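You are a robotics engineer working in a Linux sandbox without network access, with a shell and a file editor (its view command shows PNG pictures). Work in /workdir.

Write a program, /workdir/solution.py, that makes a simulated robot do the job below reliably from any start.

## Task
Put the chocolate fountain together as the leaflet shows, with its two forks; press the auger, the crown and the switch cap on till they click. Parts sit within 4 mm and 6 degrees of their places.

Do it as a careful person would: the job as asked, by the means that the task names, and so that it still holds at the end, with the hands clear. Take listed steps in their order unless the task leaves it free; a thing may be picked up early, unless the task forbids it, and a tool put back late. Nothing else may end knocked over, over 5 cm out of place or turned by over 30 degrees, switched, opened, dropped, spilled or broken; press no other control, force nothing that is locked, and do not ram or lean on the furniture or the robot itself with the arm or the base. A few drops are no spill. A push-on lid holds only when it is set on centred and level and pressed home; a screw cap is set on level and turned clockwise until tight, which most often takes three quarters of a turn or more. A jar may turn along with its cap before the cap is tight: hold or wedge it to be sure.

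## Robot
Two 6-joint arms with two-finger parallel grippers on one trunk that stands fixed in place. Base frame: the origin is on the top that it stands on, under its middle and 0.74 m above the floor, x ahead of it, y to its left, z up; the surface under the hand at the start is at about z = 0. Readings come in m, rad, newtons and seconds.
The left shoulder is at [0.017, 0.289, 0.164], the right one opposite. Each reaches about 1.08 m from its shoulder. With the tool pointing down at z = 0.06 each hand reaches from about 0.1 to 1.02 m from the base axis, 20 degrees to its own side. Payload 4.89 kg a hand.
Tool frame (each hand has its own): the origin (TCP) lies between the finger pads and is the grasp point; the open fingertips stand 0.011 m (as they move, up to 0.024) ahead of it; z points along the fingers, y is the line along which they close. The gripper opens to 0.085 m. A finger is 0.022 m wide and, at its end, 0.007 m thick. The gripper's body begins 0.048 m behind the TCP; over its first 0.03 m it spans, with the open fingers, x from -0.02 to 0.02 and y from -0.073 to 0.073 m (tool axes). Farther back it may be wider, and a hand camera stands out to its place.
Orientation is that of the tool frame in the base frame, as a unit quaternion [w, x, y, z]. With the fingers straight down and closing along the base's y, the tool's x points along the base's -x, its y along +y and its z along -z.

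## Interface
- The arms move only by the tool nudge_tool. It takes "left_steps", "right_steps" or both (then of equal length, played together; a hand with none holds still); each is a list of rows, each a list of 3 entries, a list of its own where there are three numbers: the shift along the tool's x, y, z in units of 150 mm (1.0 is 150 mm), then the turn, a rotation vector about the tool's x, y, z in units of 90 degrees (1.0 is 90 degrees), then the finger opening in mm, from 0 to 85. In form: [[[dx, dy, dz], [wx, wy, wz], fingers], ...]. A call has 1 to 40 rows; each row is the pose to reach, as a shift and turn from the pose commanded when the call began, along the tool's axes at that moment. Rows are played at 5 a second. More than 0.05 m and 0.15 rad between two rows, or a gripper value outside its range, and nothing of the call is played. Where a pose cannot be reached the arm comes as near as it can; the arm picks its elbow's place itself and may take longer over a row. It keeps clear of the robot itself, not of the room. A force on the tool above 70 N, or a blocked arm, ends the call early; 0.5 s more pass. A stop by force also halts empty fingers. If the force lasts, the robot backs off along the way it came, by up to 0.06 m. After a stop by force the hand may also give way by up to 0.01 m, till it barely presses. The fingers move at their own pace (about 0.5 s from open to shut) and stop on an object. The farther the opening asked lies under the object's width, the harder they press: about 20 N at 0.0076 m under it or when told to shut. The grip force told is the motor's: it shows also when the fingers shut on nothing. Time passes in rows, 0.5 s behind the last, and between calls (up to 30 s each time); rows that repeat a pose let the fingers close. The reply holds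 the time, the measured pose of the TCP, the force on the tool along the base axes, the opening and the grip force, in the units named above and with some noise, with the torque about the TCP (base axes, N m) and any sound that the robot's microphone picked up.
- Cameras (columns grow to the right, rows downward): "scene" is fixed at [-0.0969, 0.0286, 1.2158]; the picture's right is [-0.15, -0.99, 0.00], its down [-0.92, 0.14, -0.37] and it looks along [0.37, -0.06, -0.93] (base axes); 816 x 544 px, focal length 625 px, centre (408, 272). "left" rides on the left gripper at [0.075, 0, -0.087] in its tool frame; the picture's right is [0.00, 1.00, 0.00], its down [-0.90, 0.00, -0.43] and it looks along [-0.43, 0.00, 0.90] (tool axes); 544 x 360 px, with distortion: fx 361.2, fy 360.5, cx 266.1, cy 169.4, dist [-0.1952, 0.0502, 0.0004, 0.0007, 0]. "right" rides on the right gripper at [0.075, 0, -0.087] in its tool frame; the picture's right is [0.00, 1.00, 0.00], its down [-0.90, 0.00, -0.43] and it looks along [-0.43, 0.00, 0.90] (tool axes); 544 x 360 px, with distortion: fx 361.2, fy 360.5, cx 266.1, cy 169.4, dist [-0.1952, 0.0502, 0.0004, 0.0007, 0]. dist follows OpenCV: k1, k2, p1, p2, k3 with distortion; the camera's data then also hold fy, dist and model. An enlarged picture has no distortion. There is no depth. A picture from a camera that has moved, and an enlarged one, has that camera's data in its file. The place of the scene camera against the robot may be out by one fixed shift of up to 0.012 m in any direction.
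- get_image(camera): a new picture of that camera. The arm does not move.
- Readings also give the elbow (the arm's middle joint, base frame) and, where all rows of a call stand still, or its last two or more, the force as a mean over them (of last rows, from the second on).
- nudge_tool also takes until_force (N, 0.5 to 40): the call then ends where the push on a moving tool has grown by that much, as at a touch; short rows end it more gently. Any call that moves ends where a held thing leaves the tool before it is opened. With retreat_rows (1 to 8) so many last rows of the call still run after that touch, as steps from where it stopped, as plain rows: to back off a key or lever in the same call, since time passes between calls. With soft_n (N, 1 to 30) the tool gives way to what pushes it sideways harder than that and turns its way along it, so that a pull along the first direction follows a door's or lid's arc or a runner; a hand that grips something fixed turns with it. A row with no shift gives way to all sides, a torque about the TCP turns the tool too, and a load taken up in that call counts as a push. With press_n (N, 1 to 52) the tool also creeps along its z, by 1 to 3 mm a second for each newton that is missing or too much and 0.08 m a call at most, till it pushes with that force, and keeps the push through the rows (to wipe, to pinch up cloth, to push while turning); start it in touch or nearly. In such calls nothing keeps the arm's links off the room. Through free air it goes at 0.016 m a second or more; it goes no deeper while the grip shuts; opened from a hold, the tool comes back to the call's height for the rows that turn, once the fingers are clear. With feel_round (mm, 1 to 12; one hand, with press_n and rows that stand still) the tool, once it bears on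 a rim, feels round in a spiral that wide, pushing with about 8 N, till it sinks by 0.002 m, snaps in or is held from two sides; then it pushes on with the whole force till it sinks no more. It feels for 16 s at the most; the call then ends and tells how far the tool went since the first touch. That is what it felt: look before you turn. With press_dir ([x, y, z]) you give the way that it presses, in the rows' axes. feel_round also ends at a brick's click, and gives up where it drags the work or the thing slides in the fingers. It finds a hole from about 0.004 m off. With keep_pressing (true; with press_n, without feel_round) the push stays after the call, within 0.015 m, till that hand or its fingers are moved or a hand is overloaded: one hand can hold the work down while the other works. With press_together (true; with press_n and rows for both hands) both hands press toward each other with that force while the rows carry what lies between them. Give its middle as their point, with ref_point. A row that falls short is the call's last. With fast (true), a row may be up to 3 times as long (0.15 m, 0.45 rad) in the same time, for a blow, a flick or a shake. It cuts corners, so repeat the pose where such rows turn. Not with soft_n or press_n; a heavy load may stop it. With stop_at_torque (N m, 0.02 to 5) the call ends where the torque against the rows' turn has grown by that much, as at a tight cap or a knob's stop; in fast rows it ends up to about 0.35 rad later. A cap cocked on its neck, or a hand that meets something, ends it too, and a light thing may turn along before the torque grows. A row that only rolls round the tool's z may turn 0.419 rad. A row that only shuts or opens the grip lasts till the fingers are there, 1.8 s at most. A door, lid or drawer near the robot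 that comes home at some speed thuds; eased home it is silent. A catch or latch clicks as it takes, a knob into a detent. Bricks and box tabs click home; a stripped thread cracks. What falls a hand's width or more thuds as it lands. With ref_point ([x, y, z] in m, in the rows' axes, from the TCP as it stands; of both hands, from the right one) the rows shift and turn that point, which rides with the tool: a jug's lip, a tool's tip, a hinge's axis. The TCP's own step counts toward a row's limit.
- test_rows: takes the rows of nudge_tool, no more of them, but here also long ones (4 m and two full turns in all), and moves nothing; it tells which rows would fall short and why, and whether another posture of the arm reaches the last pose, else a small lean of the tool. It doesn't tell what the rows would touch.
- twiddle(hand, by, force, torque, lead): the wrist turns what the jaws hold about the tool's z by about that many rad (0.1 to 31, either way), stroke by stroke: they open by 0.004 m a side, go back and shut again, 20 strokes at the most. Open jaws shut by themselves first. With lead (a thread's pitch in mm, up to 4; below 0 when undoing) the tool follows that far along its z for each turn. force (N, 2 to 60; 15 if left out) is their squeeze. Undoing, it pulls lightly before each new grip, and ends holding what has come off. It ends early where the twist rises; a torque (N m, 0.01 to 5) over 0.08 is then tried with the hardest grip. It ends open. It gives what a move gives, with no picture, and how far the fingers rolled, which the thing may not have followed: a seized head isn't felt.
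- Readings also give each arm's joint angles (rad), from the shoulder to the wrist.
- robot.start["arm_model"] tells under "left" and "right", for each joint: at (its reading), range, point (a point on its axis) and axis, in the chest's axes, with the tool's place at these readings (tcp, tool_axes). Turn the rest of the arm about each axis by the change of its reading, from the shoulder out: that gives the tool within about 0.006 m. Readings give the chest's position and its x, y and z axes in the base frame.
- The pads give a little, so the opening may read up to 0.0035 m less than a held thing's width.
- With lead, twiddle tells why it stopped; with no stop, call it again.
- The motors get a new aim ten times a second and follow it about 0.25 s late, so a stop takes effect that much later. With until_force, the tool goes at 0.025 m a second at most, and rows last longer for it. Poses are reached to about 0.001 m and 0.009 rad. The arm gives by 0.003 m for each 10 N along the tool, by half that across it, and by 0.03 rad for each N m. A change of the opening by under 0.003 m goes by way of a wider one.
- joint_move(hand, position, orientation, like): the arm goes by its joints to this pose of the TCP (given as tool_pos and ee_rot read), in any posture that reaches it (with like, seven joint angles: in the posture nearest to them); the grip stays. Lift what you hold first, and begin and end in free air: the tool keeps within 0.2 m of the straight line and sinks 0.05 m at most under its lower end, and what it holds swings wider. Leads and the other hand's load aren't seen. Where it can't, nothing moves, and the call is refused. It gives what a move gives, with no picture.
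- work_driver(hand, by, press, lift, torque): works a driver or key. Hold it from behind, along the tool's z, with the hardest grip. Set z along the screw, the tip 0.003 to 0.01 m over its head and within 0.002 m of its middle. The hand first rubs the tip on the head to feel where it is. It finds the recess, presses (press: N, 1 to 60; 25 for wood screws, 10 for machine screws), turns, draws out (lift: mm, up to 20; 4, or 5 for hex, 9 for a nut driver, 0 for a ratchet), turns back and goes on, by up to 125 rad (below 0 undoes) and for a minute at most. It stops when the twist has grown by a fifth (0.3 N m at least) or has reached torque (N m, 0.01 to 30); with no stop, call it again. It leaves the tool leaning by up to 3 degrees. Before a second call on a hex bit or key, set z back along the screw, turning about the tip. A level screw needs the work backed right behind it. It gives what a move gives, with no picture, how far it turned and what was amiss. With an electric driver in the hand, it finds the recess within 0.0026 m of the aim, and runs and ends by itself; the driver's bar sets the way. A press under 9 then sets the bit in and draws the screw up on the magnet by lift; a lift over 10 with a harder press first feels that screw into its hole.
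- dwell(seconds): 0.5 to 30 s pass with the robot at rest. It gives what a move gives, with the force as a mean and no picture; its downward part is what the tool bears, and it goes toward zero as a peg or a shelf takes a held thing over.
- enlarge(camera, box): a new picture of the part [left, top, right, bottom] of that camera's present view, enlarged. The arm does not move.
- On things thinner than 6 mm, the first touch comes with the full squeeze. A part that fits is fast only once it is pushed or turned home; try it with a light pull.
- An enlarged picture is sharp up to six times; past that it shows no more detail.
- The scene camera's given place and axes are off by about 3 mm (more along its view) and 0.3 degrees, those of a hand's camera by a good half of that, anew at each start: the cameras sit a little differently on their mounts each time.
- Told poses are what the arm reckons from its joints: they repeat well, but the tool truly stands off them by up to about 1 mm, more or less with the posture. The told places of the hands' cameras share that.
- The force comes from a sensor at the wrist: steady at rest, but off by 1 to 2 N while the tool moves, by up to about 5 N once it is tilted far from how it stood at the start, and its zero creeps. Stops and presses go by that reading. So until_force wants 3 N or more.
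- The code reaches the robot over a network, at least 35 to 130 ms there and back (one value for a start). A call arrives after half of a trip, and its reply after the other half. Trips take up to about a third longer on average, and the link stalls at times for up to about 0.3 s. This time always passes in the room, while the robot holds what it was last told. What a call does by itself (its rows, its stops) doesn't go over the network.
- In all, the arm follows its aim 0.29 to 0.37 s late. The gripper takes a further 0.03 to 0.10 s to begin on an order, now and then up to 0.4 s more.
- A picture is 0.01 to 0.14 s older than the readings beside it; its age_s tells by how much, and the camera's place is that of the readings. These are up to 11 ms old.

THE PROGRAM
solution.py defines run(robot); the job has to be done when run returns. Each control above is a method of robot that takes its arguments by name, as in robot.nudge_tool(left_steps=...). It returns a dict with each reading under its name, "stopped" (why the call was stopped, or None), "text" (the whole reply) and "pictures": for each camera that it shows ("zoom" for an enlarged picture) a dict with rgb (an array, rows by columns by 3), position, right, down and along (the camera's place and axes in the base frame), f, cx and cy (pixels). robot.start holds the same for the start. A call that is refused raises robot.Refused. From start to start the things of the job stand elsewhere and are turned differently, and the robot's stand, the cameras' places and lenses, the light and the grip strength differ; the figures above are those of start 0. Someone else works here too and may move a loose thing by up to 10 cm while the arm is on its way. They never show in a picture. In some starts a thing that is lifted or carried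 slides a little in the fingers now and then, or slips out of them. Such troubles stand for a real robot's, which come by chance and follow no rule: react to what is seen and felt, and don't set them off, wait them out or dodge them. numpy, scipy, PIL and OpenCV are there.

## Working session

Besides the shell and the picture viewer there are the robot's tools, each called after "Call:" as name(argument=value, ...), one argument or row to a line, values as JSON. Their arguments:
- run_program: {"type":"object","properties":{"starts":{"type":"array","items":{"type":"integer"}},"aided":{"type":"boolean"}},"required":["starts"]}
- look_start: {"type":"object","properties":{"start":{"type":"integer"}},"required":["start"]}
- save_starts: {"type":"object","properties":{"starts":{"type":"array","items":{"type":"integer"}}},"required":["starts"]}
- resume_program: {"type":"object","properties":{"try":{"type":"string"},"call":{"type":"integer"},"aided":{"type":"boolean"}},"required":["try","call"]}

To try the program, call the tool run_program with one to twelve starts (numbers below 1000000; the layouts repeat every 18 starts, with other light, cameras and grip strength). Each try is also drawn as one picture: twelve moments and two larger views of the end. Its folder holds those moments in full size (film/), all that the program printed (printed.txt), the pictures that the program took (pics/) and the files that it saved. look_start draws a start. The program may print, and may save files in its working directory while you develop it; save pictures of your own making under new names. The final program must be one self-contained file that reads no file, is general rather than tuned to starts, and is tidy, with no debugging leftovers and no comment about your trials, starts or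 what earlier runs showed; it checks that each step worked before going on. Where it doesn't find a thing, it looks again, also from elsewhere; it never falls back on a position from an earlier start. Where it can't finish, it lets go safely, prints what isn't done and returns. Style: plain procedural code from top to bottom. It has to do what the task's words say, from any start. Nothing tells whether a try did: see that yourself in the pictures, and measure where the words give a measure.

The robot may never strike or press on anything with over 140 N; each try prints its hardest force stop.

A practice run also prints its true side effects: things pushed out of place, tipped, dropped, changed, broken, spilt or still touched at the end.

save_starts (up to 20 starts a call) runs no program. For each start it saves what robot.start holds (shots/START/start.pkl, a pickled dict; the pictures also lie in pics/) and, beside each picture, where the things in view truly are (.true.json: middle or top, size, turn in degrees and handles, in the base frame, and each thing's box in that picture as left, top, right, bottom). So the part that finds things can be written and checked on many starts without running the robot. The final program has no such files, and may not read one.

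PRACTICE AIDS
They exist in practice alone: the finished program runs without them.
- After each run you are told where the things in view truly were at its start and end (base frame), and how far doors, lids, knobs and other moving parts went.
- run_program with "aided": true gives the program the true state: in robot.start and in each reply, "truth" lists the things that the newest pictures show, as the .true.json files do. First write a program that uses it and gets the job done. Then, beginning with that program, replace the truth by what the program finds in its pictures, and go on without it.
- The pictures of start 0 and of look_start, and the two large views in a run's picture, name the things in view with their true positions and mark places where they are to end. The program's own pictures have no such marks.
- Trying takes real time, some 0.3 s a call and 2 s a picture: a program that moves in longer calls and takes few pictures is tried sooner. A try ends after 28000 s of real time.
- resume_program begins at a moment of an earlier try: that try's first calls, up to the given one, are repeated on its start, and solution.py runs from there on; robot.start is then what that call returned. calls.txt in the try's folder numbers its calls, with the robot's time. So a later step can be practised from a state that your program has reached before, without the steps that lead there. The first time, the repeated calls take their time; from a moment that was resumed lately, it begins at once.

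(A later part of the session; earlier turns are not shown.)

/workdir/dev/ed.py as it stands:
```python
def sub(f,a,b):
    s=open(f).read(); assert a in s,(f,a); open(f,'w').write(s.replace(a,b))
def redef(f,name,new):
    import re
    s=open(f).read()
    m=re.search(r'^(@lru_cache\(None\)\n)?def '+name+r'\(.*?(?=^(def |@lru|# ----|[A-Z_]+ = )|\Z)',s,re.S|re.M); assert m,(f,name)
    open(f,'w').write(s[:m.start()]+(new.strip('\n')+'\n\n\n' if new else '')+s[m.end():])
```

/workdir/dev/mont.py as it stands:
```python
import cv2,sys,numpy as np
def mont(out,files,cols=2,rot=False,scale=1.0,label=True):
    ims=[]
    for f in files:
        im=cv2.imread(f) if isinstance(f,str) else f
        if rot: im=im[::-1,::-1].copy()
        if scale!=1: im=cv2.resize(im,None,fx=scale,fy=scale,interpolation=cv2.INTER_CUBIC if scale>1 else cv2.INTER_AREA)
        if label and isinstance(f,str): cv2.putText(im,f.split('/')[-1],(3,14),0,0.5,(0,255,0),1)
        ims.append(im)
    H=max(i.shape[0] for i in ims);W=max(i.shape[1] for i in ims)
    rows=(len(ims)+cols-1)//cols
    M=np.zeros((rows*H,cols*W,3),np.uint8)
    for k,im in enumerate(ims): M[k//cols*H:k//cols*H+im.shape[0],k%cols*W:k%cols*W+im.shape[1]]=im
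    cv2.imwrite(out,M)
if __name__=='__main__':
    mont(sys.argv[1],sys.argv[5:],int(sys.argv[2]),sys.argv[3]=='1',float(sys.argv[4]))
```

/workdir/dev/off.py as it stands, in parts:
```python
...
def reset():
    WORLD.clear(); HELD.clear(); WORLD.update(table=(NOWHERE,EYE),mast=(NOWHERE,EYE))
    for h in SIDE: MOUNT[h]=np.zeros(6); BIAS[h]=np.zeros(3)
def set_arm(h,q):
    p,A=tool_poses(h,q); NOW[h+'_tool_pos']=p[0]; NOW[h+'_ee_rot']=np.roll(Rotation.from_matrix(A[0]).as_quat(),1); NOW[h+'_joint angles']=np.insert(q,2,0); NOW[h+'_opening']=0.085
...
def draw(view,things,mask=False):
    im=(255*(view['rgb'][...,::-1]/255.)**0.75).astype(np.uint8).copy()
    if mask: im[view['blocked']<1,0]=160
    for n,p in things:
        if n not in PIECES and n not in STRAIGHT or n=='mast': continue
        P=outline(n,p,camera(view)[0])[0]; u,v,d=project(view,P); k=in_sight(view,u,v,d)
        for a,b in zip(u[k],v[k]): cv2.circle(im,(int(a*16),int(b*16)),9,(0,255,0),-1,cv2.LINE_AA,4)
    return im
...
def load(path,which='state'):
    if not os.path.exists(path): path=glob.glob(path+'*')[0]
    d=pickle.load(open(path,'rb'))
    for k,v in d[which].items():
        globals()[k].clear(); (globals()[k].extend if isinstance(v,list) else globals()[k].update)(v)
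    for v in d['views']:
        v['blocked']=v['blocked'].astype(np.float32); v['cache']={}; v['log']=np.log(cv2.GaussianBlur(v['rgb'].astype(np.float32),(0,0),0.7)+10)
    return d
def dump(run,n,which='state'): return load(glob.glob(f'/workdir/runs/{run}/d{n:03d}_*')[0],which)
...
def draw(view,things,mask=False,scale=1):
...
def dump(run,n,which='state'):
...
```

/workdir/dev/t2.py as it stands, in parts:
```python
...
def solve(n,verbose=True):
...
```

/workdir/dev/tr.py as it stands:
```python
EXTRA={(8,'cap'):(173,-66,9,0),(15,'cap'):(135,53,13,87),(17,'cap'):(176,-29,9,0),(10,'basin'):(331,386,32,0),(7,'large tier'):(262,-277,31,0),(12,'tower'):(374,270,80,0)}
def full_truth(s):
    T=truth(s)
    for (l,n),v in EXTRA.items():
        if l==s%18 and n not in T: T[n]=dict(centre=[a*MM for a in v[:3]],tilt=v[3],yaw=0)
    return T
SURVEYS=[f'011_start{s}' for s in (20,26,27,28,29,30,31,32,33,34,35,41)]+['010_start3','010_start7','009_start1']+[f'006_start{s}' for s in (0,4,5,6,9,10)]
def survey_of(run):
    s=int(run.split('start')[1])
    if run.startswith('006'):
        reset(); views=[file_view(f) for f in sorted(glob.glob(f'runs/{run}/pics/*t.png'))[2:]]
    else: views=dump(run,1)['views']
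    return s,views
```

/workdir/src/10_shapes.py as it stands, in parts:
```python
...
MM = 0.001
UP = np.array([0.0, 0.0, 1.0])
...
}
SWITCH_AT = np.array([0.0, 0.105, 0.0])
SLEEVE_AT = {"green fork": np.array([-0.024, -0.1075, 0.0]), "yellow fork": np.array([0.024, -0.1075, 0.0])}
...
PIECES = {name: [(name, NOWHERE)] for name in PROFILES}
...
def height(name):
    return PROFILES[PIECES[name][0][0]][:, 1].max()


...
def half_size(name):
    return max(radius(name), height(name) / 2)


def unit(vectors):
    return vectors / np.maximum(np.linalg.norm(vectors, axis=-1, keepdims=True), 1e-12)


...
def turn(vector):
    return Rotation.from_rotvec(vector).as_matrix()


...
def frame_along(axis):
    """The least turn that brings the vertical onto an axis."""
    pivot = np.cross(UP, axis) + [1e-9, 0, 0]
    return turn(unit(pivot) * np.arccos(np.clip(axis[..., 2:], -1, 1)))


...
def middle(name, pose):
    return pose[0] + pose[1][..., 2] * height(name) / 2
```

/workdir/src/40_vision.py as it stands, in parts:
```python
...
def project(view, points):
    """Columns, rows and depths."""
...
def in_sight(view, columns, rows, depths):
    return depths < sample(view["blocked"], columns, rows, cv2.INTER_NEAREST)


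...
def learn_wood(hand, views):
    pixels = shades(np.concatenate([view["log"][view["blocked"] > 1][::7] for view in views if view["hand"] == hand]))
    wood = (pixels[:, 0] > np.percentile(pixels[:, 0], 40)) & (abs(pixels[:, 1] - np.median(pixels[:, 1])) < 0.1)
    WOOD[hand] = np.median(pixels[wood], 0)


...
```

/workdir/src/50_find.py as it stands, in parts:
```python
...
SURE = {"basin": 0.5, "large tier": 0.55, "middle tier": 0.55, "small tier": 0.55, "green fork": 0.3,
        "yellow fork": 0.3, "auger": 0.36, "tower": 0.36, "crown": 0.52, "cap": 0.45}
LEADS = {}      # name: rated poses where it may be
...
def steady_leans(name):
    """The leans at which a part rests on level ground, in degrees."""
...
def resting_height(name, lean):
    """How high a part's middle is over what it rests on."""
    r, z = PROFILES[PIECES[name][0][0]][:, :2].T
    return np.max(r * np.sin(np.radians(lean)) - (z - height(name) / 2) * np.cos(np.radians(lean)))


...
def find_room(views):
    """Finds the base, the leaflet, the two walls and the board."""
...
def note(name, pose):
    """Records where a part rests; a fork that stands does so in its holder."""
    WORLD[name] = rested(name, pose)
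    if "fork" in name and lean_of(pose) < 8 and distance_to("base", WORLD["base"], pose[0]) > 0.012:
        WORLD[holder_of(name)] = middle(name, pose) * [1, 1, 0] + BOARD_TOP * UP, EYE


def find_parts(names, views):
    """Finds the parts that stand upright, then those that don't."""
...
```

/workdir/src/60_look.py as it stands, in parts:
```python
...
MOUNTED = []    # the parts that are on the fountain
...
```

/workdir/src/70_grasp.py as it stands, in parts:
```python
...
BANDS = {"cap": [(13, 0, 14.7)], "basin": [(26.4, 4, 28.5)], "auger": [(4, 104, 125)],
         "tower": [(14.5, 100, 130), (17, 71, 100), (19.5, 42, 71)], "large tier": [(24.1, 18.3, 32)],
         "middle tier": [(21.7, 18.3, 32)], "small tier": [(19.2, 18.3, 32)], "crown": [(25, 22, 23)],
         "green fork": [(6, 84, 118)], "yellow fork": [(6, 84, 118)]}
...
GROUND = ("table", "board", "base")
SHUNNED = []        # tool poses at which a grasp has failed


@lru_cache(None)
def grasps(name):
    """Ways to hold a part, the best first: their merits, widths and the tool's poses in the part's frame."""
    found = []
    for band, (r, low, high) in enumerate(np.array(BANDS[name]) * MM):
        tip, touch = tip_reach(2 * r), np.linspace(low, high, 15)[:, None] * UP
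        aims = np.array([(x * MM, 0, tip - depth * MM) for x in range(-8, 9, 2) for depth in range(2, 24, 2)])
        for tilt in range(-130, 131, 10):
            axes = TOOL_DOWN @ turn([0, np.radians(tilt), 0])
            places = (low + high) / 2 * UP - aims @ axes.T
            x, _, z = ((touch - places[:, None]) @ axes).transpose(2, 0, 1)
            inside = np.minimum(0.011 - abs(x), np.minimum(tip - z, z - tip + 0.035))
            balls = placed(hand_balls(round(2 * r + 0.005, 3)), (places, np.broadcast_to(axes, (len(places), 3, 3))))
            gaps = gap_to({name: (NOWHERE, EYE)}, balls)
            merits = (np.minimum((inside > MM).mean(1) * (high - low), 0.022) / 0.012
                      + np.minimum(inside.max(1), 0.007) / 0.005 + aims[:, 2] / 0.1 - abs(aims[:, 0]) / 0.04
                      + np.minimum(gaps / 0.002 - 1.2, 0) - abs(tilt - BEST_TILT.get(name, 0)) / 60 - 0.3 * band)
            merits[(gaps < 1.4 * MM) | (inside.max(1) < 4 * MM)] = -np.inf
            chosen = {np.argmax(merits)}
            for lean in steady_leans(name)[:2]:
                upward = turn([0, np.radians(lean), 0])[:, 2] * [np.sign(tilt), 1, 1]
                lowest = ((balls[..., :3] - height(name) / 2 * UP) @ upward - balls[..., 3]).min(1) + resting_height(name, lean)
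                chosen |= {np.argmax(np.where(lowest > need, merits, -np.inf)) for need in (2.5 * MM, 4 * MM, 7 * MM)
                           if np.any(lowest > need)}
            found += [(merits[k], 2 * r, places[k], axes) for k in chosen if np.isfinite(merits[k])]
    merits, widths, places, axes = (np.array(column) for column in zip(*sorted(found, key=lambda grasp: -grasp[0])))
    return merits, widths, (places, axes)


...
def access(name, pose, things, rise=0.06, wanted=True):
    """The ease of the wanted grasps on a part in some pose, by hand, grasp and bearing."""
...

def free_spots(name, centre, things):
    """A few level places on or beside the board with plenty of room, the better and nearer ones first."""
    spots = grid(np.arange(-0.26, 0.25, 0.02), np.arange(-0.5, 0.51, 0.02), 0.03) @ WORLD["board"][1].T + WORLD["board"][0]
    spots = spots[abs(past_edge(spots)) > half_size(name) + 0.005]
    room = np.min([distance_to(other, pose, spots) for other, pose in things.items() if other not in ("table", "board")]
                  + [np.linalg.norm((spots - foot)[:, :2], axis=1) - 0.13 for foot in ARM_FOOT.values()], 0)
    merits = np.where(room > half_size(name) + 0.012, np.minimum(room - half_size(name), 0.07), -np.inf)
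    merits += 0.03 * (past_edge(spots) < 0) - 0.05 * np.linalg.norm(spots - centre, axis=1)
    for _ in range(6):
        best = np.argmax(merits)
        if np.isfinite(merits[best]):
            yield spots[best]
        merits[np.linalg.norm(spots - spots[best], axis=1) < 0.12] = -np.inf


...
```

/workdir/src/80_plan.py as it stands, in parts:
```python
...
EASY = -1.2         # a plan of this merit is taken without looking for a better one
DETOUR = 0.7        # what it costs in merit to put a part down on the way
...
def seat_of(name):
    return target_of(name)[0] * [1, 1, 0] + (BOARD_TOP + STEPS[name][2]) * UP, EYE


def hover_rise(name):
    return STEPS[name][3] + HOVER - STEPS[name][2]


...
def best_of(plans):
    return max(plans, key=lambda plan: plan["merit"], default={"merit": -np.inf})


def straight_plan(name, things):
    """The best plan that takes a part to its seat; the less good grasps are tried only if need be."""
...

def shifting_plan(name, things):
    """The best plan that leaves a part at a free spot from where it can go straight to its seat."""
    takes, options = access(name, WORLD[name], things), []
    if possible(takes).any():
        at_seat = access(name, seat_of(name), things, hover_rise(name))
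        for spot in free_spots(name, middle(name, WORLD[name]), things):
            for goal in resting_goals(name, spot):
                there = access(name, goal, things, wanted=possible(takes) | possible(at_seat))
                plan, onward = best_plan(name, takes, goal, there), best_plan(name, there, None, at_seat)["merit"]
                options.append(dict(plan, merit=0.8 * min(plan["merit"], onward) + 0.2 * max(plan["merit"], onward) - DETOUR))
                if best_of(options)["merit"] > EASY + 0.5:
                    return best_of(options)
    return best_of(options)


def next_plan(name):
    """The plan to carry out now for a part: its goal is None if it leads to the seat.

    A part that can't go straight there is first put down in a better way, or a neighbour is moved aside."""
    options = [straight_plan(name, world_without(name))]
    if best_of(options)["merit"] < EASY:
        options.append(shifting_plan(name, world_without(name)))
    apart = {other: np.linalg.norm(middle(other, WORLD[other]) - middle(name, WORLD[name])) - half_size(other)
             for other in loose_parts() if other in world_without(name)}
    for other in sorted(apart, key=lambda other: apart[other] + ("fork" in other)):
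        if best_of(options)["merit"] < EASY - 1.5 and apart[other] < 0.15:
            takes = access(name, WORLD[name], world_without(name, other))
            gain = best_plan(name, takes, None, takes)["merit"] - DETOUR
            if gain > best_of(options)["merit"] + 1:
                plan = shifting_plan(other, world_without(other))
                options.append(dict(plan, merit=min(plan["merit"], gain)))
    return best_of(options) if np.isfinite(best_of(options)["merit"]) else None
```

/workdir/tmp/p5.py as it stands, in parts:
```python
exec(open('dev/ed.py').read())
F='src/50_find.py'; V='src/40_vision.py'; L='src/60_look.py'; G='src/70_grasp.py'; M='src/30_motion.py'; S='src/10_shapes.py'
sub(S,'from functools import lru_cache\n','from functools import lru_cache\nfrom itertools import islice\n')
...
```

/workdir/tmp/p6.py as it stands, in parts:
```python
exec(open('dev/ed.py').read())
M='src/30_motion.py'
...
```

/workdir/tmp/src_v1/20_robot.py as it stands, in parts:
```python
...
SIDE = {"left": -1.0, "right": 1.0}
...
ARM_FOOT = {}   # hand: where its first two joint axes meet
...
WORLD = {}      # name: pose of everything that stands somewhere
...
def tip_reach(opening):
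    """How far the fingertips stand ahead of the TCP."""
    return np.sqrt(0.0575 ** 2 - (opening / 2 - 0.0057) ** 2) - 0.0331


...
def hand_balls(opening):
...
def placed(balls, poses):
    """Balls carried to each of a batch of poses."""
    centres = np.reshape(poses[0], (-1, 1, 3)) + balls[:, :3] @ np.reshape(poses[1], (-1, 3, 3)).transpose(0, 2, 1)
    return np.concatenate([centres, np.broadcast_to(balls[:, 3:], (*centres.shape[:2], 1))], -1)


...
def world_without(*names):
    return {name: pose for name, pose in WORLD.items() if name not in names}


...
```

View /workdir/tmp/a.png

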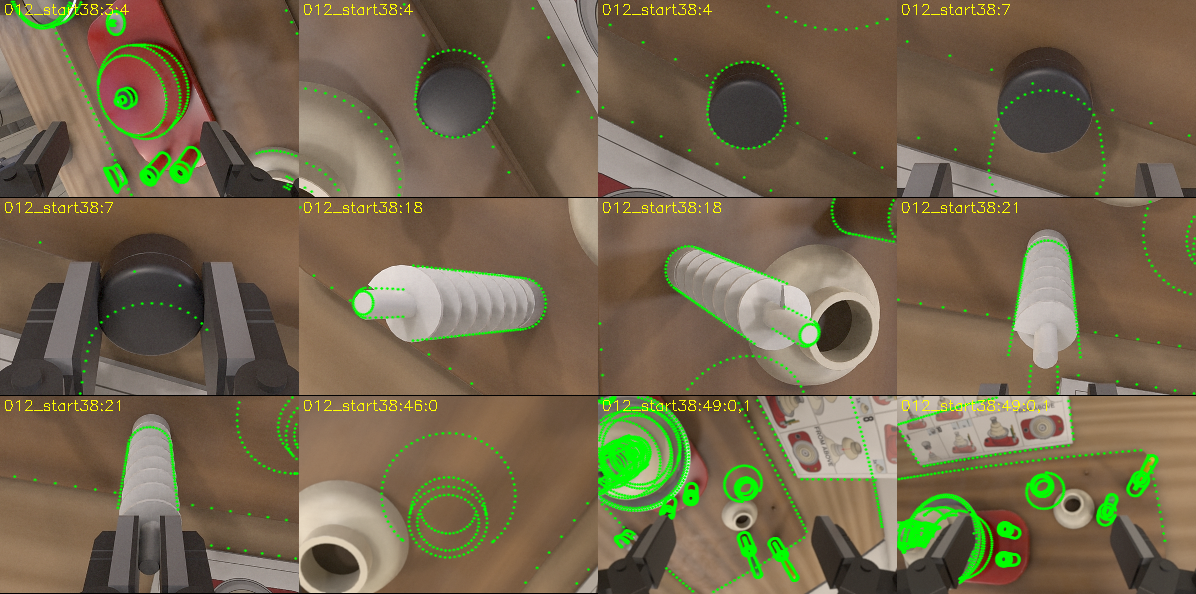

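```bash
cd /workdir; export OMP_NUM_THREADS=1 OPENBLAS_NUM_THREADS=1; cat > tmp/q1.py <<'EOF'
exec(open('/workdir/dev/off.py').read()); exec(open('/workdir/dev/tr.py').read())
ims=[]
for run in ['011_start30','011_start33']:
    s,views=survey_of(run)
    for h in SIDE: learn_wood(h,views)
    for n in list(WORLD):
        if n not in('table','mast','back wall','side wall'): del WORLD[n]
    find_room(views); find_parts(list(SURE),views)
    print(run,[(round(r,2),(middle('cap',p)*1000).round(),p[1][:,2].round(2)) for r,p in LEADS['cap'][:4]])
    print({n:(middle(n,p)*1000).round().tolist() if n in PIECES else (p[0]*1000).round().tolist() for n,p in WORLD.items()})
    pickle.dump((dict(WORLD),dict(LEADS)),open(f'tmp/w{s}.pkl','wb'))
    c=np.array(full_truth(s)['cap']['centre']); k=0
    for v in views:
        u,w,d=project(v,c[None])
        if in_sight(v,u,w,d)[0] and k<2:
            im=draw(v,{},scale=4); x,y=int(u[0]*4),int(w[0]*4); im=cv2.copyMakeBorder(im,200,200,250,250,0); ims.append(im[y:y+400,x:x+500]); k+=1
mont('tmp/a.png',ims,2)
EOF
python3 tmp/q1.py
```

```text
011_start30 [(np.float64(0.34), array([536., 193.,  10.]), array([-0.99,  0.09, -0.06])), (np.float64(0.32), array([532., 193.,  11.]), array([-0.84,  0.  ,  0.54])), (np.float64(0.3), array([536., 193.,  12.]), array([ 0.99, -0.11,  0.08])), (np.float64(0.29), array([533., 194.,  10.]), array([-0.2 ,  0.73,  0.66]))]
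{'table': [0.0, 0.0, 0.0], 'mast': [0.0, 0.0, 48.0], 'back wall': [748.0, -58.0, 0.0], 'side wall': [332.0, 541.0, 0.0], 'base': [334.0, -62.0, 56.0], 'leaflet': [545.0, -62.0, 0.0], 'board': [354.0, -64.0, 0.0], 'basin': [206.0, 223.0, 32.0], 'large tier': [217.0, -314.0, 31.0], 'middle tier': [476.0, 80.0, 31.0], 'green fork': [379.0, -332.0, 75.0], 'green holder': [379.0, -332.0, 40.0], 'yellow fork': [429.0, -392.0, 75.0], 'yellow holder': [429.0, -392.0, 40.0], 'auger': [467.0, -307.0, 77.0], 'tower': [376.0, 269.0, 80.0], 'crown': [485.0, -87.0, 26.0], 'small tier': [514.0, -434.0, 25.0], 'cap': [536.0, 193.0, 13.0]}
011_start33 [(np.float64(0.48), array([135.,  52.,  13.]), array([ 0.68, -0.74,  0.04])), (np.float64(0.39), array([135.,  52.,  17.]), array([-0.66,  0.75,  0.03])), (np.float64(0.38), array([135.,  52.,  16.]), array([ 0.72, -0.66,  0.21])), (np.float64(0.31), array([134.,  52.,  15.]), array([-0.17, -0.41,  0.9 ]))]
{'table': [0.0, 0.0, 0.0], 'mast': [0.0, 0.0, 48.0], 'back wall': [747.0, 35.0, 0.0], 'side wall': [333.0, 642.0, 0.0], 'base': [333.0, 38.0, 56.0], 'leaflet': [549.0, 24.0, 0.0], 'board': [353.0, 38.0, 0.0], 'basin': [244.0, 320.0, 32.0], 'large tier': [271.0, -252.0, 31.0], 'middle tier': [451.0, 208.0, 31.0], 'small tier': [481.0, -127.0, 31.0], 'green fork': [379.0, -230.0, 75.0], 'green holder': [379.0, -230.0, 40.0], 'yellow fork': [429.0, -290.0, 75.0], 'yellow holder': [429.0, -290.0, 40.0], 'auger': [467.0, -206.0, 77.0], 'tower': [495.0, 334.0, 80.0], 'crown': [474.0, 100.0, 26.0], 'cap': [135.0, 52.0, 13.0]}
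```

View /workdir/tmp/a.png

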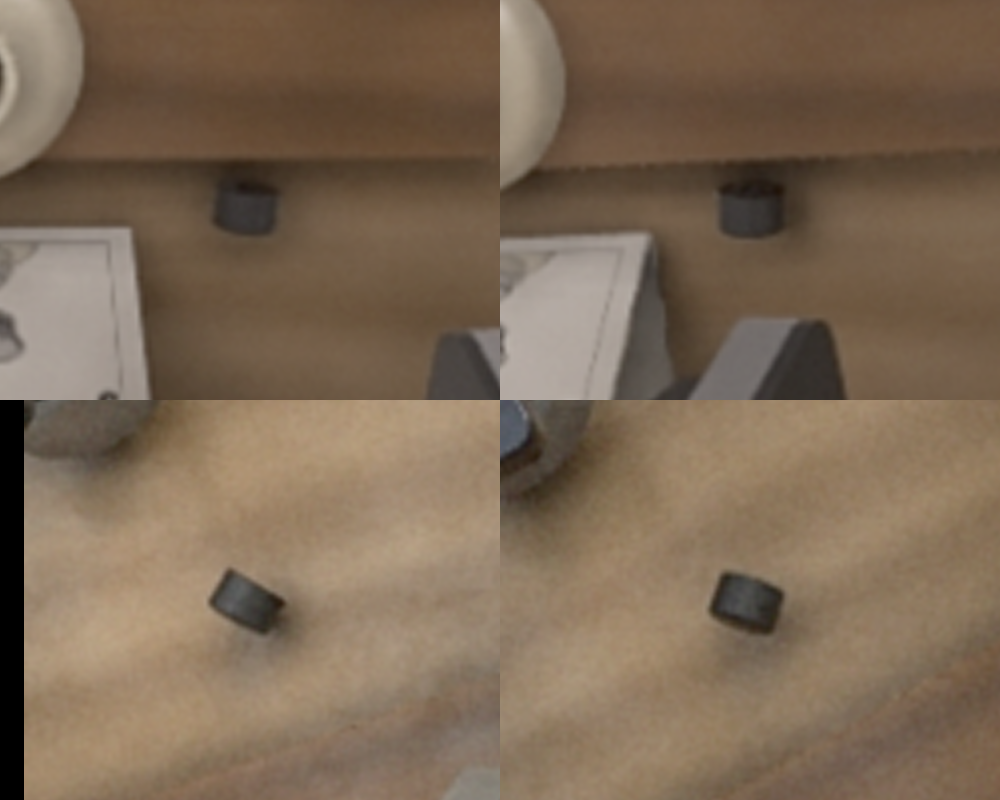

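```bash
cd /workdir; export OMP_NUM_THREADS=1 OPENBLAS_NUM_THREADS=1; cat > tmp/q2.py <<'EOF'
exec(open('/workdir/dev/t2.py').read().split("if __name__")[0])
m,w,(P,A)=grasps('cap'); tl=np.degrees(np.arctan2(A[:,2,0],-A[:,2,2])).round()
print([(int(t),round(float(x),1)) for t,x in sorted(zip(tl,m))])
for s,ax in ((30,[-1,0,0]),(30,[1,0,0]),(33,[.68,-.74,0]),(33,[-.68,.74,0])):
    reset(); MOUNTED.clear(); W,L=pickle.load(open(f'tmp/w{s}.pkl','rb')); WORLD.update(W)
    for h in SIDE: set_arm(h,np.array([0,-.55,1.75,1.2,1.57,0]))
    c=middle('cap',WORLD['cap']); c[0]-=0.003*(s==30); ax=unit(np.array(ax,float)); note('cap',(c-ax*0.0085,frame_along(ax)))
    for label,things in (('all',world_without('cap')),('room',{n:p for n,p in WORLD.items() if n not in SURE})):
        a=access('cap',WORLD['cap'],things); b=a.max(2)
        print(s,ax,label,[(list(SIDE)[h][0],int(tl[g]),round(float(b[h,g]),1)) for h in (0,1) for g in np.argsort(tl) if np.isfinite(b[h,g])])
    b=access('cap',seat_of('cap'),world_without('cap'),hover_rise('cap')).max(2)
    print('seat',[(list(SIDE)[h][0],int(tl[g]),round(float(b[h,g]),1)) for h in (0,1) for g in np.argsort(tl) if np.isfinite(b[h,g]) and abs(tl[g])>25])
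    print(solve('cap'))
EOF
python3 tmp/q2.py
```

```text
[(-130, -0.5), (-130, 0.4), (-130, 0.6), (-130, 0.6), (-120, -0.2), (-120, 0.6), (-120, 0.8), (-110, 0.4), (-110, 0.9), (-110, 1.0), (-100, 0.8), (-100, 1.1), (-100, 1.1), (-90, 1.1), (-90, 1.3), (-80, 1.1), (-80, 1.4), (-80, 1.5), (-70, 1.0), (-70, 1.5), (-70, 1.6), (-60, 0.8), (-60, 1.6), (-60, 1.8), (-50, 0.8), (-50, 1.3), (-50, 1.4), (-50, 1.7), (-50, 1.9), (-50, 2.0), (-40, 0.9), (-40, 1.5), (-40, 1.5), (-40, 1.8), (-40, 2.0), (-40, 2.1), (-30, 1.0), (-30, 1.6), (-30, 1.7), (-30, 1.9), (-30, 2.2), (-30, 2.3), (-20, 1.9), (-20, 2.0), (-20, 2.5), (-10, 2.1), (-10, 2.1), (-10, 2.6), (0, 2.3), (0, 2.4), (0, 2.8), (10, 2.1), (10, 2.1), (10, 2.6), (20, 1.9), (20, 2.0), (20, 2.5), (30, 1.6), (30, 1.7), (30, 2.3), (40, 0.9), (40, 1.5), (40, 1.5), (40, 1.8), (40, 2.0), (40, 2.1), (50, 0.8), (50, 1.3), (50, 1.4), (50, 1.7), (50, 1.9), (50, 2.0), (60, 0.8), (60, 1.2), (60, 1.6), (60, 1.8), (70, 1.0), (70, 1.5), (70, 1.6), (80, 1.1), (80, 1.4), (80, 1.5), (90, 1.1), (90, 1.3), (100, 0.8), (100, 1.1), (100, 1.1), (110, 0.4), (110, 0.9), (110, 1.0), (120, -0.2), (120, 0.6), (120, 0.8), (130, -0.5), (130, 0.4), (130, 0.6), (130, 0.6)]
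30 [-1.  0.  0.] all [('l', -100, -1.9), ('l', -100, -2.3), ('l', -90, -2.4), ('l', -90, -2.0), ('l', -80, -1.8), ('l', -80, -1.6), ('l', -80, -1.3), ('l', -70, -2.5), ('l', -70, -1.9), ('l', -70, -2.3), ('l', 70, -1.0), ('l', 70, -1.4), ('l', 70, -1.6), ('l', 80, -0.9), ('l', 80, -0.4), ('l', 80, -0.7), ('l', 90, -0.4), ('l', 90, -0.3), ('l', 100, -0.9), ('l', 100, -0.6), ('l', 100, -0.5), ('l', 110, -1.3), ('r', -100, -1.4), ('r', -100, -1.1), ('r', -100, -0.9), ('r', -90, -0.8), ('r', -90, -0.6), ('r', -80, -1.2), ('r', -80, -1.0), ('r', -80, -0.7), ('r', -70, -1.1), ('r', -70, -0.6), ('r', -70, -0.9), ('r', -60, -1.9), ('r', -60, -1.1), ('r', -60, -1.8), ('r', -50, -1.4), ('r', -50, -2.0), ('r', -50, -1.4), ('r', -40, -1.6), ('r', -40, -2.5), ('r', 50, -1.2), ('r', 50, -1.1), ('r', 50, -1.8), ('r', 60, -1.6), ('r', 60, -1.6), ('r', 60, -0.9), ('r', 70, -0.4), ('r', 70, -0.7), ('r', 70, -0.9), ('r', 80, -1.0), ('r', 80, -0.5), ('r', 80, -0.8), ('r', 90, -0.5), ('r', 90, -0.4), ('r', 100, -1.1), ('r', 100, -0.8), ('r', 100, -0.6)]
30 [-1.  0.  0.] room [('l', -100, -1.9), ('l', -100, -2.3), ('l', -90, -2.4), ('l', -90, -2.0), ('l', -80, -1.8), ('l', -80, -1.6), ('l', -80, -1.3), ('l', -70, -2.5), ('l', -70, -1.9), ('l', -70, -2.3), ('l', 70, -1.0), ('l', 70, -1.4), ('l', 70, -1.6), ('l', 80, -0.9), ('l', 80, -0.4), ('l', 80, -0.7), ('l', 90, -0.4), ('l', 90, -0.3), ('l', 100, -0.9), ('l', 100, -0.6), ('l', 100, -0.5), ('l', 110, -1.3), ('r', -100, -1.4), ('r', -100, -1.1), ('r', -100, -0.9), ('r', -90, -0.8), ('r', -90, -0.6), ('r', -80, -1.2), ('r', -80, -1.0), ('r', -80, -0.7), ('r', -70, -1.1), ('r', -70, -0.6), ('r', -70, -0.9), ('r', -60, -1.9), ('r', -60, -1.1), ('r', -60, -1.8), ('r', -50, -1.4), ('r', -50, -2.0), ('r', -50, -1.4), ('r', -40, -1.6), ('r', -40, -2.5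), ('r', 50, -1.2), ('r', 50, -1.1), ('r', 50, -1.8), ('r', 60, -1.6), ('r', 60, -1.6), ('r', 60, -0.9), ('r', 70, -0.4), ('r', 70, -0.7), ('r', 70, -0.9), ('r', 80, -1.0), ('r', 80, -0.5), ('r', 80, -0.8), ('r', 90, -0.5), ('r', 90, -0.4), ('r', 100, -1.1), ('r', 100, -0.8), ('r', 100, -0.6)]
seat [('l', -50, -0.7), ('l', -50, -0.5), ('l', -40, -0.4), ('l', -40, -0.7), ('l', -30, -0.6), ('l', -30, -0.3), ('l', 30, -0.2), ('l', 30, -0.4), ('l', 40, -0.5), ('l', 40, -0.2), ('l', 50, -0.4), ('l', 50, -0.2), ('l', 60, -0.4), ('r', -50, -0.8), ('r', -50, -0.5), ('r', -40, -0.3), ('r', -40, -0.6), ('r', -30, -0.5), ('r', -30, -0.2), ('r', 30, -0.1), ('r', 30, -0.4), ('r', 40, -0.4), ('r', 40, -0.1), ('r', 50, -0.4), ('r', 50, -0.1), ('r', 60, -0.3)]
('midr r -0.1 t30(9s) ->[435, 155] l0; midr l -0.1 t30(9s) ->[435, 155] l0; midr l -0.1 t30(9s) ->[435, 155] l0; midr l -0.1 t30(9s) ->[435, 155] l0; LOOP', False)
30 [1. 0. 0.] all [('l', -110, -2.3), ('l', -110, -1.2), ('l', -110, -1.7), ('l', -100, -0.9), ('l', -100, -1.5), ('l', -100, -0.9), ('l', -90, -0.5), ('l', -90, -0.5), ('l', -80, -0.9), ('l', -80, -0.4), ('l', -80, -0.7), ('l', 80, -2.3), ('l', 80, -1.7), ('l', 90, -2.4), ('l', 90, -2.0), ('l', 100, -1.8), ('l', 100, -2.4), ('l', 100, -1.8), ('l', 110, -3.1), ('l', 110, -2.0), ('l', 110, -2.6), ('r', -130, -1.3), ('r', -130, -1.7), ('r', -120, -1.0), ('r', -110, -1.5), ('r', -110, -0.5), ('r', -110, -1.0), ('r', -100, -1.0), ('r', -100, -1.6), ('r', -100, -1.0), ('r', -90, -0.6), ('r', -90, -0.6), ('r', -80, -1.0), ('r', -80, -0.5), ('r', -80, -0.8), ('r', 80, -1.3), ('r', 80, -1.1), ('r', 80, -0.8), ('r', 90, -0.8), ('r', 90, -0.8), ('r', 100, -1.2), ('r', 100, -1.9), ('r', 100, -1.2), ('r', 110, -1.7), ('r', 110, -0.8), ('r', 110, -1.2), ('r', 120, -1.3), ('r', 130,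 -2.0), ('r', 130, -1.5)]
30 [1. 0. 0.] room [('l', -110, -2.3), ('l', -110, -1.2), ('l', -110, -1.7), ('l', -100, -0.9), ('l', -100, -1.5), ('l', -100, -0.9), ('l', -90, -0.5), ('l', -90, -0.5), ('l', -80, -0.9), ('l', -80, -0.4), ('l', -80, -0.7), ('l', 80, -2.3), ('l', 80, -1.7), ('l', 90, -2.4), ('l', 90, -2.0), ('l', 100, -1.8), ('l', 100, -2.4), ('l', 100, -1.8), ('l', 110, -3.1), ('l', 110, -2.0), ('l', 110, -2.6), ('r', -130, -1.3), ('r', -130, -1.7), ('r', -120, -1.0), ('r', -110, -1.5), ('r', -110, -0.5), ('r', -110, -1.0), ('r', -100, -1.0), ('r', -100, -1.6), ('r', -100, -1.0), ('r', -90, -0.6), ('r', -90, -0.6), ('r', -80, -1.0), ('r', -80, -0.5), ('r', -80, -0.8), ('r', 80, -1.3), ('r', 80, -1.1), ('r', 80, -0.8), ('r', 90, -0.8), ('r', 90, -0.8), ('r', 100, -1.2), ('r', 100, -1.9), ('r', 100, -1.2), ('r', 110, -1.7), ('r', 110, -0.8), ('r', 110, -1.2), ('r', 120, -1.3), ('r', 130, -2.0), ('r', 130, -1.5)]
seat [('l', -50, -0.7), ('l', -50, -0.5), ('l', -40, -0.4), ('l', -40, -0.7), ('l', -30, -0.6), ('l', -30, -0.3), ('l', 30, -0.2), ('l', 30, -0.4), ('l', 40, -0.5), ('l', 40, -0.2), ('l', 50, -0.4), ('l', 50, -0.2), ('l', 60, -0.4), ('r', -50, -0.8), ('r', -50, -0.5), ('r', -40, -0.3), ('r', -40, -0.6), ('r', -30, -0.5), ('r', -30, -0.2), ('r', 30, -0.1), ('r', 30, -0.4), ('r', 40, -0.4), ('r', 40, -0.1), ('r', 50, -0.4), ('r', 50, -0.1), ('r', 60, -0.3)]
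('midr r -0.4 t30(8s) ->[435, 155] l0; midr l -0.4 t30(9s) ->[435, 155] l0; midr l -0.4 t30(9s) ->[435, 155] l0; midr l -0.4 t30(9s) ->[435, 155] l0; LOOP', False)
33 [ 0.6766 -0.7363  0.    ] all [('l', -60, -2.2), ('l', -50, -1.6), ('l', -40, -2.3), ('l', -40, -2.2), ('l', -30, -2.3), ('r', -60, -2.5), ('r', -50, -2.0), ('r', -40, -2.7), ('r', -40, -2.6), ('r', -30, -2.8), ('r', 50, -2.0), ('r', 60, -2.4)]
33 [ 0.6766 -0.7363  0.    ] room [('l', -60, -2.2), ('l', -50, -1.6), ('l', -40, -2.3), ('l', -40, -2.2), ('l', -30, -2.3), ('r', -60, -2.5), ('r', -50, -2.0), ('r', -40, -2.7), ('r', -40, -2.6), ('r', -30, -2.8), ('r', 50, -2.0), ('r', 60, -2.4)]
seat [('l', -50, -0.9), ('l', -50, -0.7), ('l', -40, -0.5), ('l', -40, -0.8), ('l', -30, -0.6), ('l', -30, -0.4), ('l', 30, -0.1), ('l', 30, -0.4), ('l', 40, -0.4), ('l', 40, -0.1), ('l', 50, -0.4), ('l', 50, -0.2), ('l', 60, -0.8), ('r', -50, -0.9), ('r', -50, -0.7), ('r', -40, -0.3), ('r', -40, -0.6), ('r', -30, -0.4), ('r', -30, -0.2), ('r', 30, -0.1), ('r', 30, -0.4), ('r', 40, -0.4), ('r', 40, -0.1), ('r', 50, -0.4), ('r', 50, -0.2), ('r', 60, -0.5)]
('cap NONE(4s)', False)
33 [-0.6766  0.7363  0.    ] all [('l', 120, -2.7), ('l', 120, -2.1), ('l', 120, -1.6), ('l', 130, -2.5), ('l', 130, -2.2), ('l', 130, -1.5), ('r', -130, -2.9), ('r', -130, -1.9), ('r', -130, -2.6), ('r', -120, -2.4), ('r', -120, -1.9), ('r', -120, -3.0), ('r', 120, -3.0), ('r', 120, -2.4), ('r', 120, -2.0), ('r', 130, -2.9), ('r', 130, -2.6), ('r', 130, -1.9)]
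33 [-0.6766  0.7363  0.    ] room [('l', 120, -2.7), ('l', 120, -2.1), ('l', 120, -1.6), ('l', 130, -2.5), ('l', 130, -2.2), ('l', 130, -1.5), ('r', -130, -2.9), ('r', -130, -1.9), ('r', -130, -2.6), ('r', -120, -2.4), ('r', -120, -1.9), ('r', -120, -3.0), ('r', 120, -3.0), ('r', 120, -2.4), ('r', 120, -2.0), ('r', 130, -2.9), ('r', 130, -2.6), ('r', 130, -1.9)]
seat [('l', -50, -0.9), ('l', -50, -0.7), ('l', -40, -0.5), ('l', -40, -0.8), ('l', -30, -0.6), ('l', -30, -0.4), ('l', 30, -0.1), ('l', 30, -0.4), ('l', 40, -0.4), ('l', 40, -0.1), ('l', 50, -0.4), ('l', 50, -0.2), ('l', 60, -0.8), ('r', -50, -0.9), ('r', -50, -0.7), ('r', -40, -0.3), ('r', -40, -0.6), ('r', -30, -0.4), ('r', -30, -0.2), ('r', 30, -0.1), ('r', 30, -0.4), ('r', 40, -0.4), ('r', 40, -0.1), ('r', 50, -0.4), ('r', 50, -0.2), ('r', 60, -0.5)]
('cap NONE(4s)', False)
```

```bash
cd /workdir; export OMP_NUM_THREADS=1 OPENBLAS_NUM_THREADS=1; cat > tmp/p7.py <<'EOF'
exec(open('dev/ed.py').read())
G='src/70_grasp.py'
sub(G,'''            chosen = {np.argmax(merits)}
            for lean in steady_leans(name)[:2]:
                upward = turn([0, np.radians(lean), 0])[:, 2] * [np.sign(tilt), 1, 1]
                lowest = ((balls[..., :3] - height(name) / 2 * UP) @ upward - balls[..., 3]).min(1) + resting_height(name, lean)
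                chosen |= {np.argmax(np.where(lowest > need, merits, -np.inf)) for need in (2.5 * MM, 4 * MM, 7 * MM)
                           if np.any(lowest > need)}
''','''            lows = np.stack([over_ground(name, balls * [np.sign(tilt + 1), 1, 1, 1], lean)
                             for lean in steady_leans(name)[:2]], -1)
            clear = np.all(lows > GROUND_NEEDS[:, None], -1)
            chosen = set(np.argmax(np.where(clear, merits, -np.inf), 1)[clear.any(1)])
''')
sub(G,'''aims = np.array([(x * MM, 0, tip - depth * MM) for x in range(-8, 9, 2) for depth in range(2, 24, 2)])''',
'''aims = np.array([(x * MM, 0, tip - depth * MM) for x in range(-8, 9) for depth in (*range(2, 10), *range(10, 24, 2))])''')
sub(G,'''SHUNNED = []        # tool poses at which a grasp has failed
''','''SHUNNED = []        # tool poses at which a grasp has failed

# Grasps are kept that clear the ground by this much where the part stands, and where it lies.
GROUND_NEEDS = np.array([(-99, -99), (2.5, -99), (4, -99), (7, -99), (-99, 2.5), (-99, 4), (-99, 7), (-0.5, 2.2),
                         (2.2, 2.2), (4, 4)]) * MM


def over_ground(name, balls, lean):
    """How high sets of balls in a part's frame are over the ground when the part rests at a lean."""
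    upward = turn([0, np.radians(lean), 0])[:, 2]
    return ((balls[..., :3] - height(name) / 2 * UP) @ upward - balls[..., 3]).min(1) + resting_height(name, lean)
''')
sub(G,'def free_spots(name, centre, things):','def free_spots(name, centre, things, kept_free=()):')
sub(G,'''                  + [np.linalg.norm((spots - foot)[:, :2], axis=1) - 0.13 for foot in ARM_FOOT.values()], 0)''',
'''                  + [np.linalg.norm((spots - point)[:, :2], axis=1) - 0.13 for point in (*ARM_FOOT.values(), *kept_free)], 0)''')
P='src/80_plan.py'
sub(P,'def shifting_plan(name, things):','def shifting_plan(name, things, kept_free=()):')
sub(P,'free_spots(name, middle(name, WORLD[name]), things):','free_spots(name, middle(name, WORLD[name]), things, kept_free):')
redef(P,'next_plan','''
def take_merit(name, things):
    return np.max(grasps(name)[0][:, None] + access(name, WORLD[name], things))


def next_plan(name):
    """The plan to carry out now for a part: its goal is None if it leads to the seat.

    A part that can't go straight there is first put down in a better way, or a neighbour is moved aside."""
    centre, options = middle(name, WORLD[name]), [straight_plan(name, world_without(name))]
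    if best_of(options)["merit"] < EASY:
        options.append(shifting_plan(name, world_without(name)))
    apart = {other: np.linalg.norm(middle(other, WORLD[other]) - centre) - half_size(other)
             for other in loose_parts() if other in world_without(name)}
    for other in sorted(apart, key=lambda other: apart[other] + ("fork" in other)):
        if best_of(options)["merit"] < EASY - 1.5 and apart[other] < 0.15:
            freed = take_merit(name, world_without(name, other))
            if freed > take_merit(name, world_without(name)) + 0.7:
                plan = shifting_plan(other, world_without(other), [centre])
                options.append(dict(plan, merit=min(plan["merit"], freed - 2 * DETOUR)))
    return best_of(options) if np.isfinite(best_of(options)["merit"]) else None
''')
sub('src/10_shapes.py','SWITCH_AT = np.array([0.0, 0.105, 0.0])','SWITCH_AT = np.array([0.0, 0.106, 0.0])')
EOF
python3 tmp/p7.py; python3 - <<'EOF'
exec(open('/workdir/dev/t2.py').read().split("if __name__")[0])
for n in BANDS:
    t=time.time(); print(n,len(grasps(n)[0]),'%.1fs'%(time.time()-t),end='; ')
print()
for s,ax in ((30,[-1,0,0]),(30,[1,0,0]),(33,[.68,-.74,0]),(33,[-.68,.74,0])):
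    reset(); MOUNTED.clear(); W,L=pickle.load(open(f'tmp/w{s}.pkl','rb')); WORLD.update(W)
    for h in SIDE: set_arm(h,np.array([0,-.55,1.75,1.2,1.57,0]))
    c=middle('cap',WORLD['cap']); c[0]-=0.003*(s==30); ax=unit(np.array(ax,float)); note('cap',(c-ax*0.0085,frame_along(ax)))
    print(s,ax,solve('cap'))
EOF
```

```text
cap 82 0.2s; basin 21 0.2s; auger 77 0.2s; tower 132 0.5s; large tier 17 0.2s; middle tier 25 0.2s; small tier 33 0.2s; crown 31 0.2s; green fork 67 0.2s; yellow fork 67 0.2s; 
30 [-1.  0.  0.] ('capp r -1.0 t90(9s) ->[496, 235] l90; capp r -0.5 t60', True)
30 [1. 0. 0.] ('capp l -1.1 t-80(7s) ->[496, 235] l90; capp r -0.5 t60', True)
33 [ 0.6766 -0.7363  0.    ] ('capp l -1.9 t-30(6s) ->[214, 179] l90; capp l -0.6 t-30', True)
33 [-0.6766  0.7363  0.    ] ('cap NONE(0s)', False)
```

```bash
cd /workdir; export OMP_NUM_THREADS=1 OPENBLAS_NUM_THREADS=1; python3 - <<'EOF'
exec(open('/workdir/dev/t2.py').read().split("if __name__")[0])
m,w,(P,A)=grasps('cap'); tl=np.degrees(np.arctan2(A[:,2,0],-A[:,2,2])).round()
B=placed(hand_balls(0.031),(P,A))
for k in np.argsort(tl):
    if tl[k]>=30:
        b=B[k:k+1]; sg=np.sign(-A[k,0,2])
        print(int(tl[k]),'m%.1f'%m[k],'up %.1f'%(over_ground('cap',b,0)[0]*1000),'ly %.1f %.1f'%(over_ground('cap',b,90)[0]*1000,over_ground('cap',b*[-1,1,1,1],90)[0]*1000),(P[k]*1000).round(1))
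print(steady_leans('cap'),[ (o,round(tip_reach(o)*1000,1)) for o in (.026,.031,.038)])
EOF
```

```text
30 m1.8 up 2.6 ly -23.4 -130.8 [ 5.3  0.  28.5]
30 m2.3 up -4.8 ly -20.7 -133.5 [ 8.   0.  21.1]
30 m1.6 up 4.4 ly -24.6 -129.5 [ 4.   0.  30.3]
40 m1.5 up 4.2 ly -2.6 -161.3 [ 8.   0.  29.3]
40 m1.7 up -0.3 ly 2.8 -166.7 [13.3  0.  24.8]
40 m2.1 up -6.7 ly 2.6 -166.5 [13.2  0.  18.4]
40 m2.1 up -4.8 ly 0.3 -164.2 [10.9  0.  20.3]
40 m1.6 up 2.8 ly -2.5 -161.4 [ 8.1  0.  27.9]
40 m1.8 up -8.0 ly 4.1 -168.1 [14.7  0.  17.1]
40 m0.9 up -9.2 ly 7.1 -171.0 [17.7  0.  15.9]
50 m1.4 up 2.6 ly -0.6 -188.9 [11.5  0.  26.2]
50 m2.0 up -4.7 ly 1.6 -191.1 [13.7  0.  18.9]
50 m1.9 up -6.2 ly 2.9 -192.4 [15.   0.  17.3]
50 m1.3 up 4.0 ly -0.5 -189.0 [11.7  0.  27.6]
50 m1.4 up 0.2 ly 2.8 -192.3 [14.9  0.  23.7]
50 m1.7 up -7.8 ly 4.2 -193.7 [16.3  0.  15.8]
50 m0.9 up -6.6 ly 7.1 -196.6 [19.3  0.  17. ]
60 m1.8 up -4.5 ly 3.5 -213.3 [16.4  0.  16.8]
60 m0.8 up -4.7 ly 7.1 -216.9 [20.   0.  16.6]
60 m0.9 up 2.2 ly 3.1 -212.9 [16.   0.  23.5]
60 m1.3 up 2.6 ly 1.7 -211.5 [14.6  0.  23.9]
60 m1.3 up -0.0 ly 3.2 -213.0 [16.1  0.  21.3]
60 m1.6 up -7.6 ly 4.1 -213.9 [17.   0.  13.7]
70 m1.6 up -14.0 ly 4.0 -228.1 [16.9  0.  13.5]
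70 m1.6 up -14.9 ly 4.3 -228.4 [17.2  0.  12.5]
70 m1.0 up -13.9 ly 7.1 -231.3 [20.   0.  13.6]
80 m1.1 up -31.3 ly 7.2 -239.3 [19.3  0.  12.8]
80 m1.5 up -33.8 ly 4.6 -236.7 [16.7  0.  10.3]
90 m1.3 up -52.6 ly 6.4 -239.9 [16.9  0.   7.4]
90 m1.1 up -52.6 ly 7.4 -240.9 [17.9  0.   7.4]
100 m1.1 up -73.0 ly 4.6 -236.7 [16.7  0.   4.4]
100 m0.8 up -75.5 ly 7.2 -239.3 [19.3  0.   1.9]
110 m0.8 up -98.9 ly -8.2 -216.0 [4.7 0.  8.8]
110 m0.4 up -98.9 ly 3.5 -227.7 [16.4  0.   8.8]
110 m0.3 up -98.3 ly 4.8 -228.9 [17.7  0.   9.4]
(0, 90, 180) [(0.026, np.float64(23.9)), (0.031, np.float64(23.6)), (0.038, np.float64(22.8))]
```

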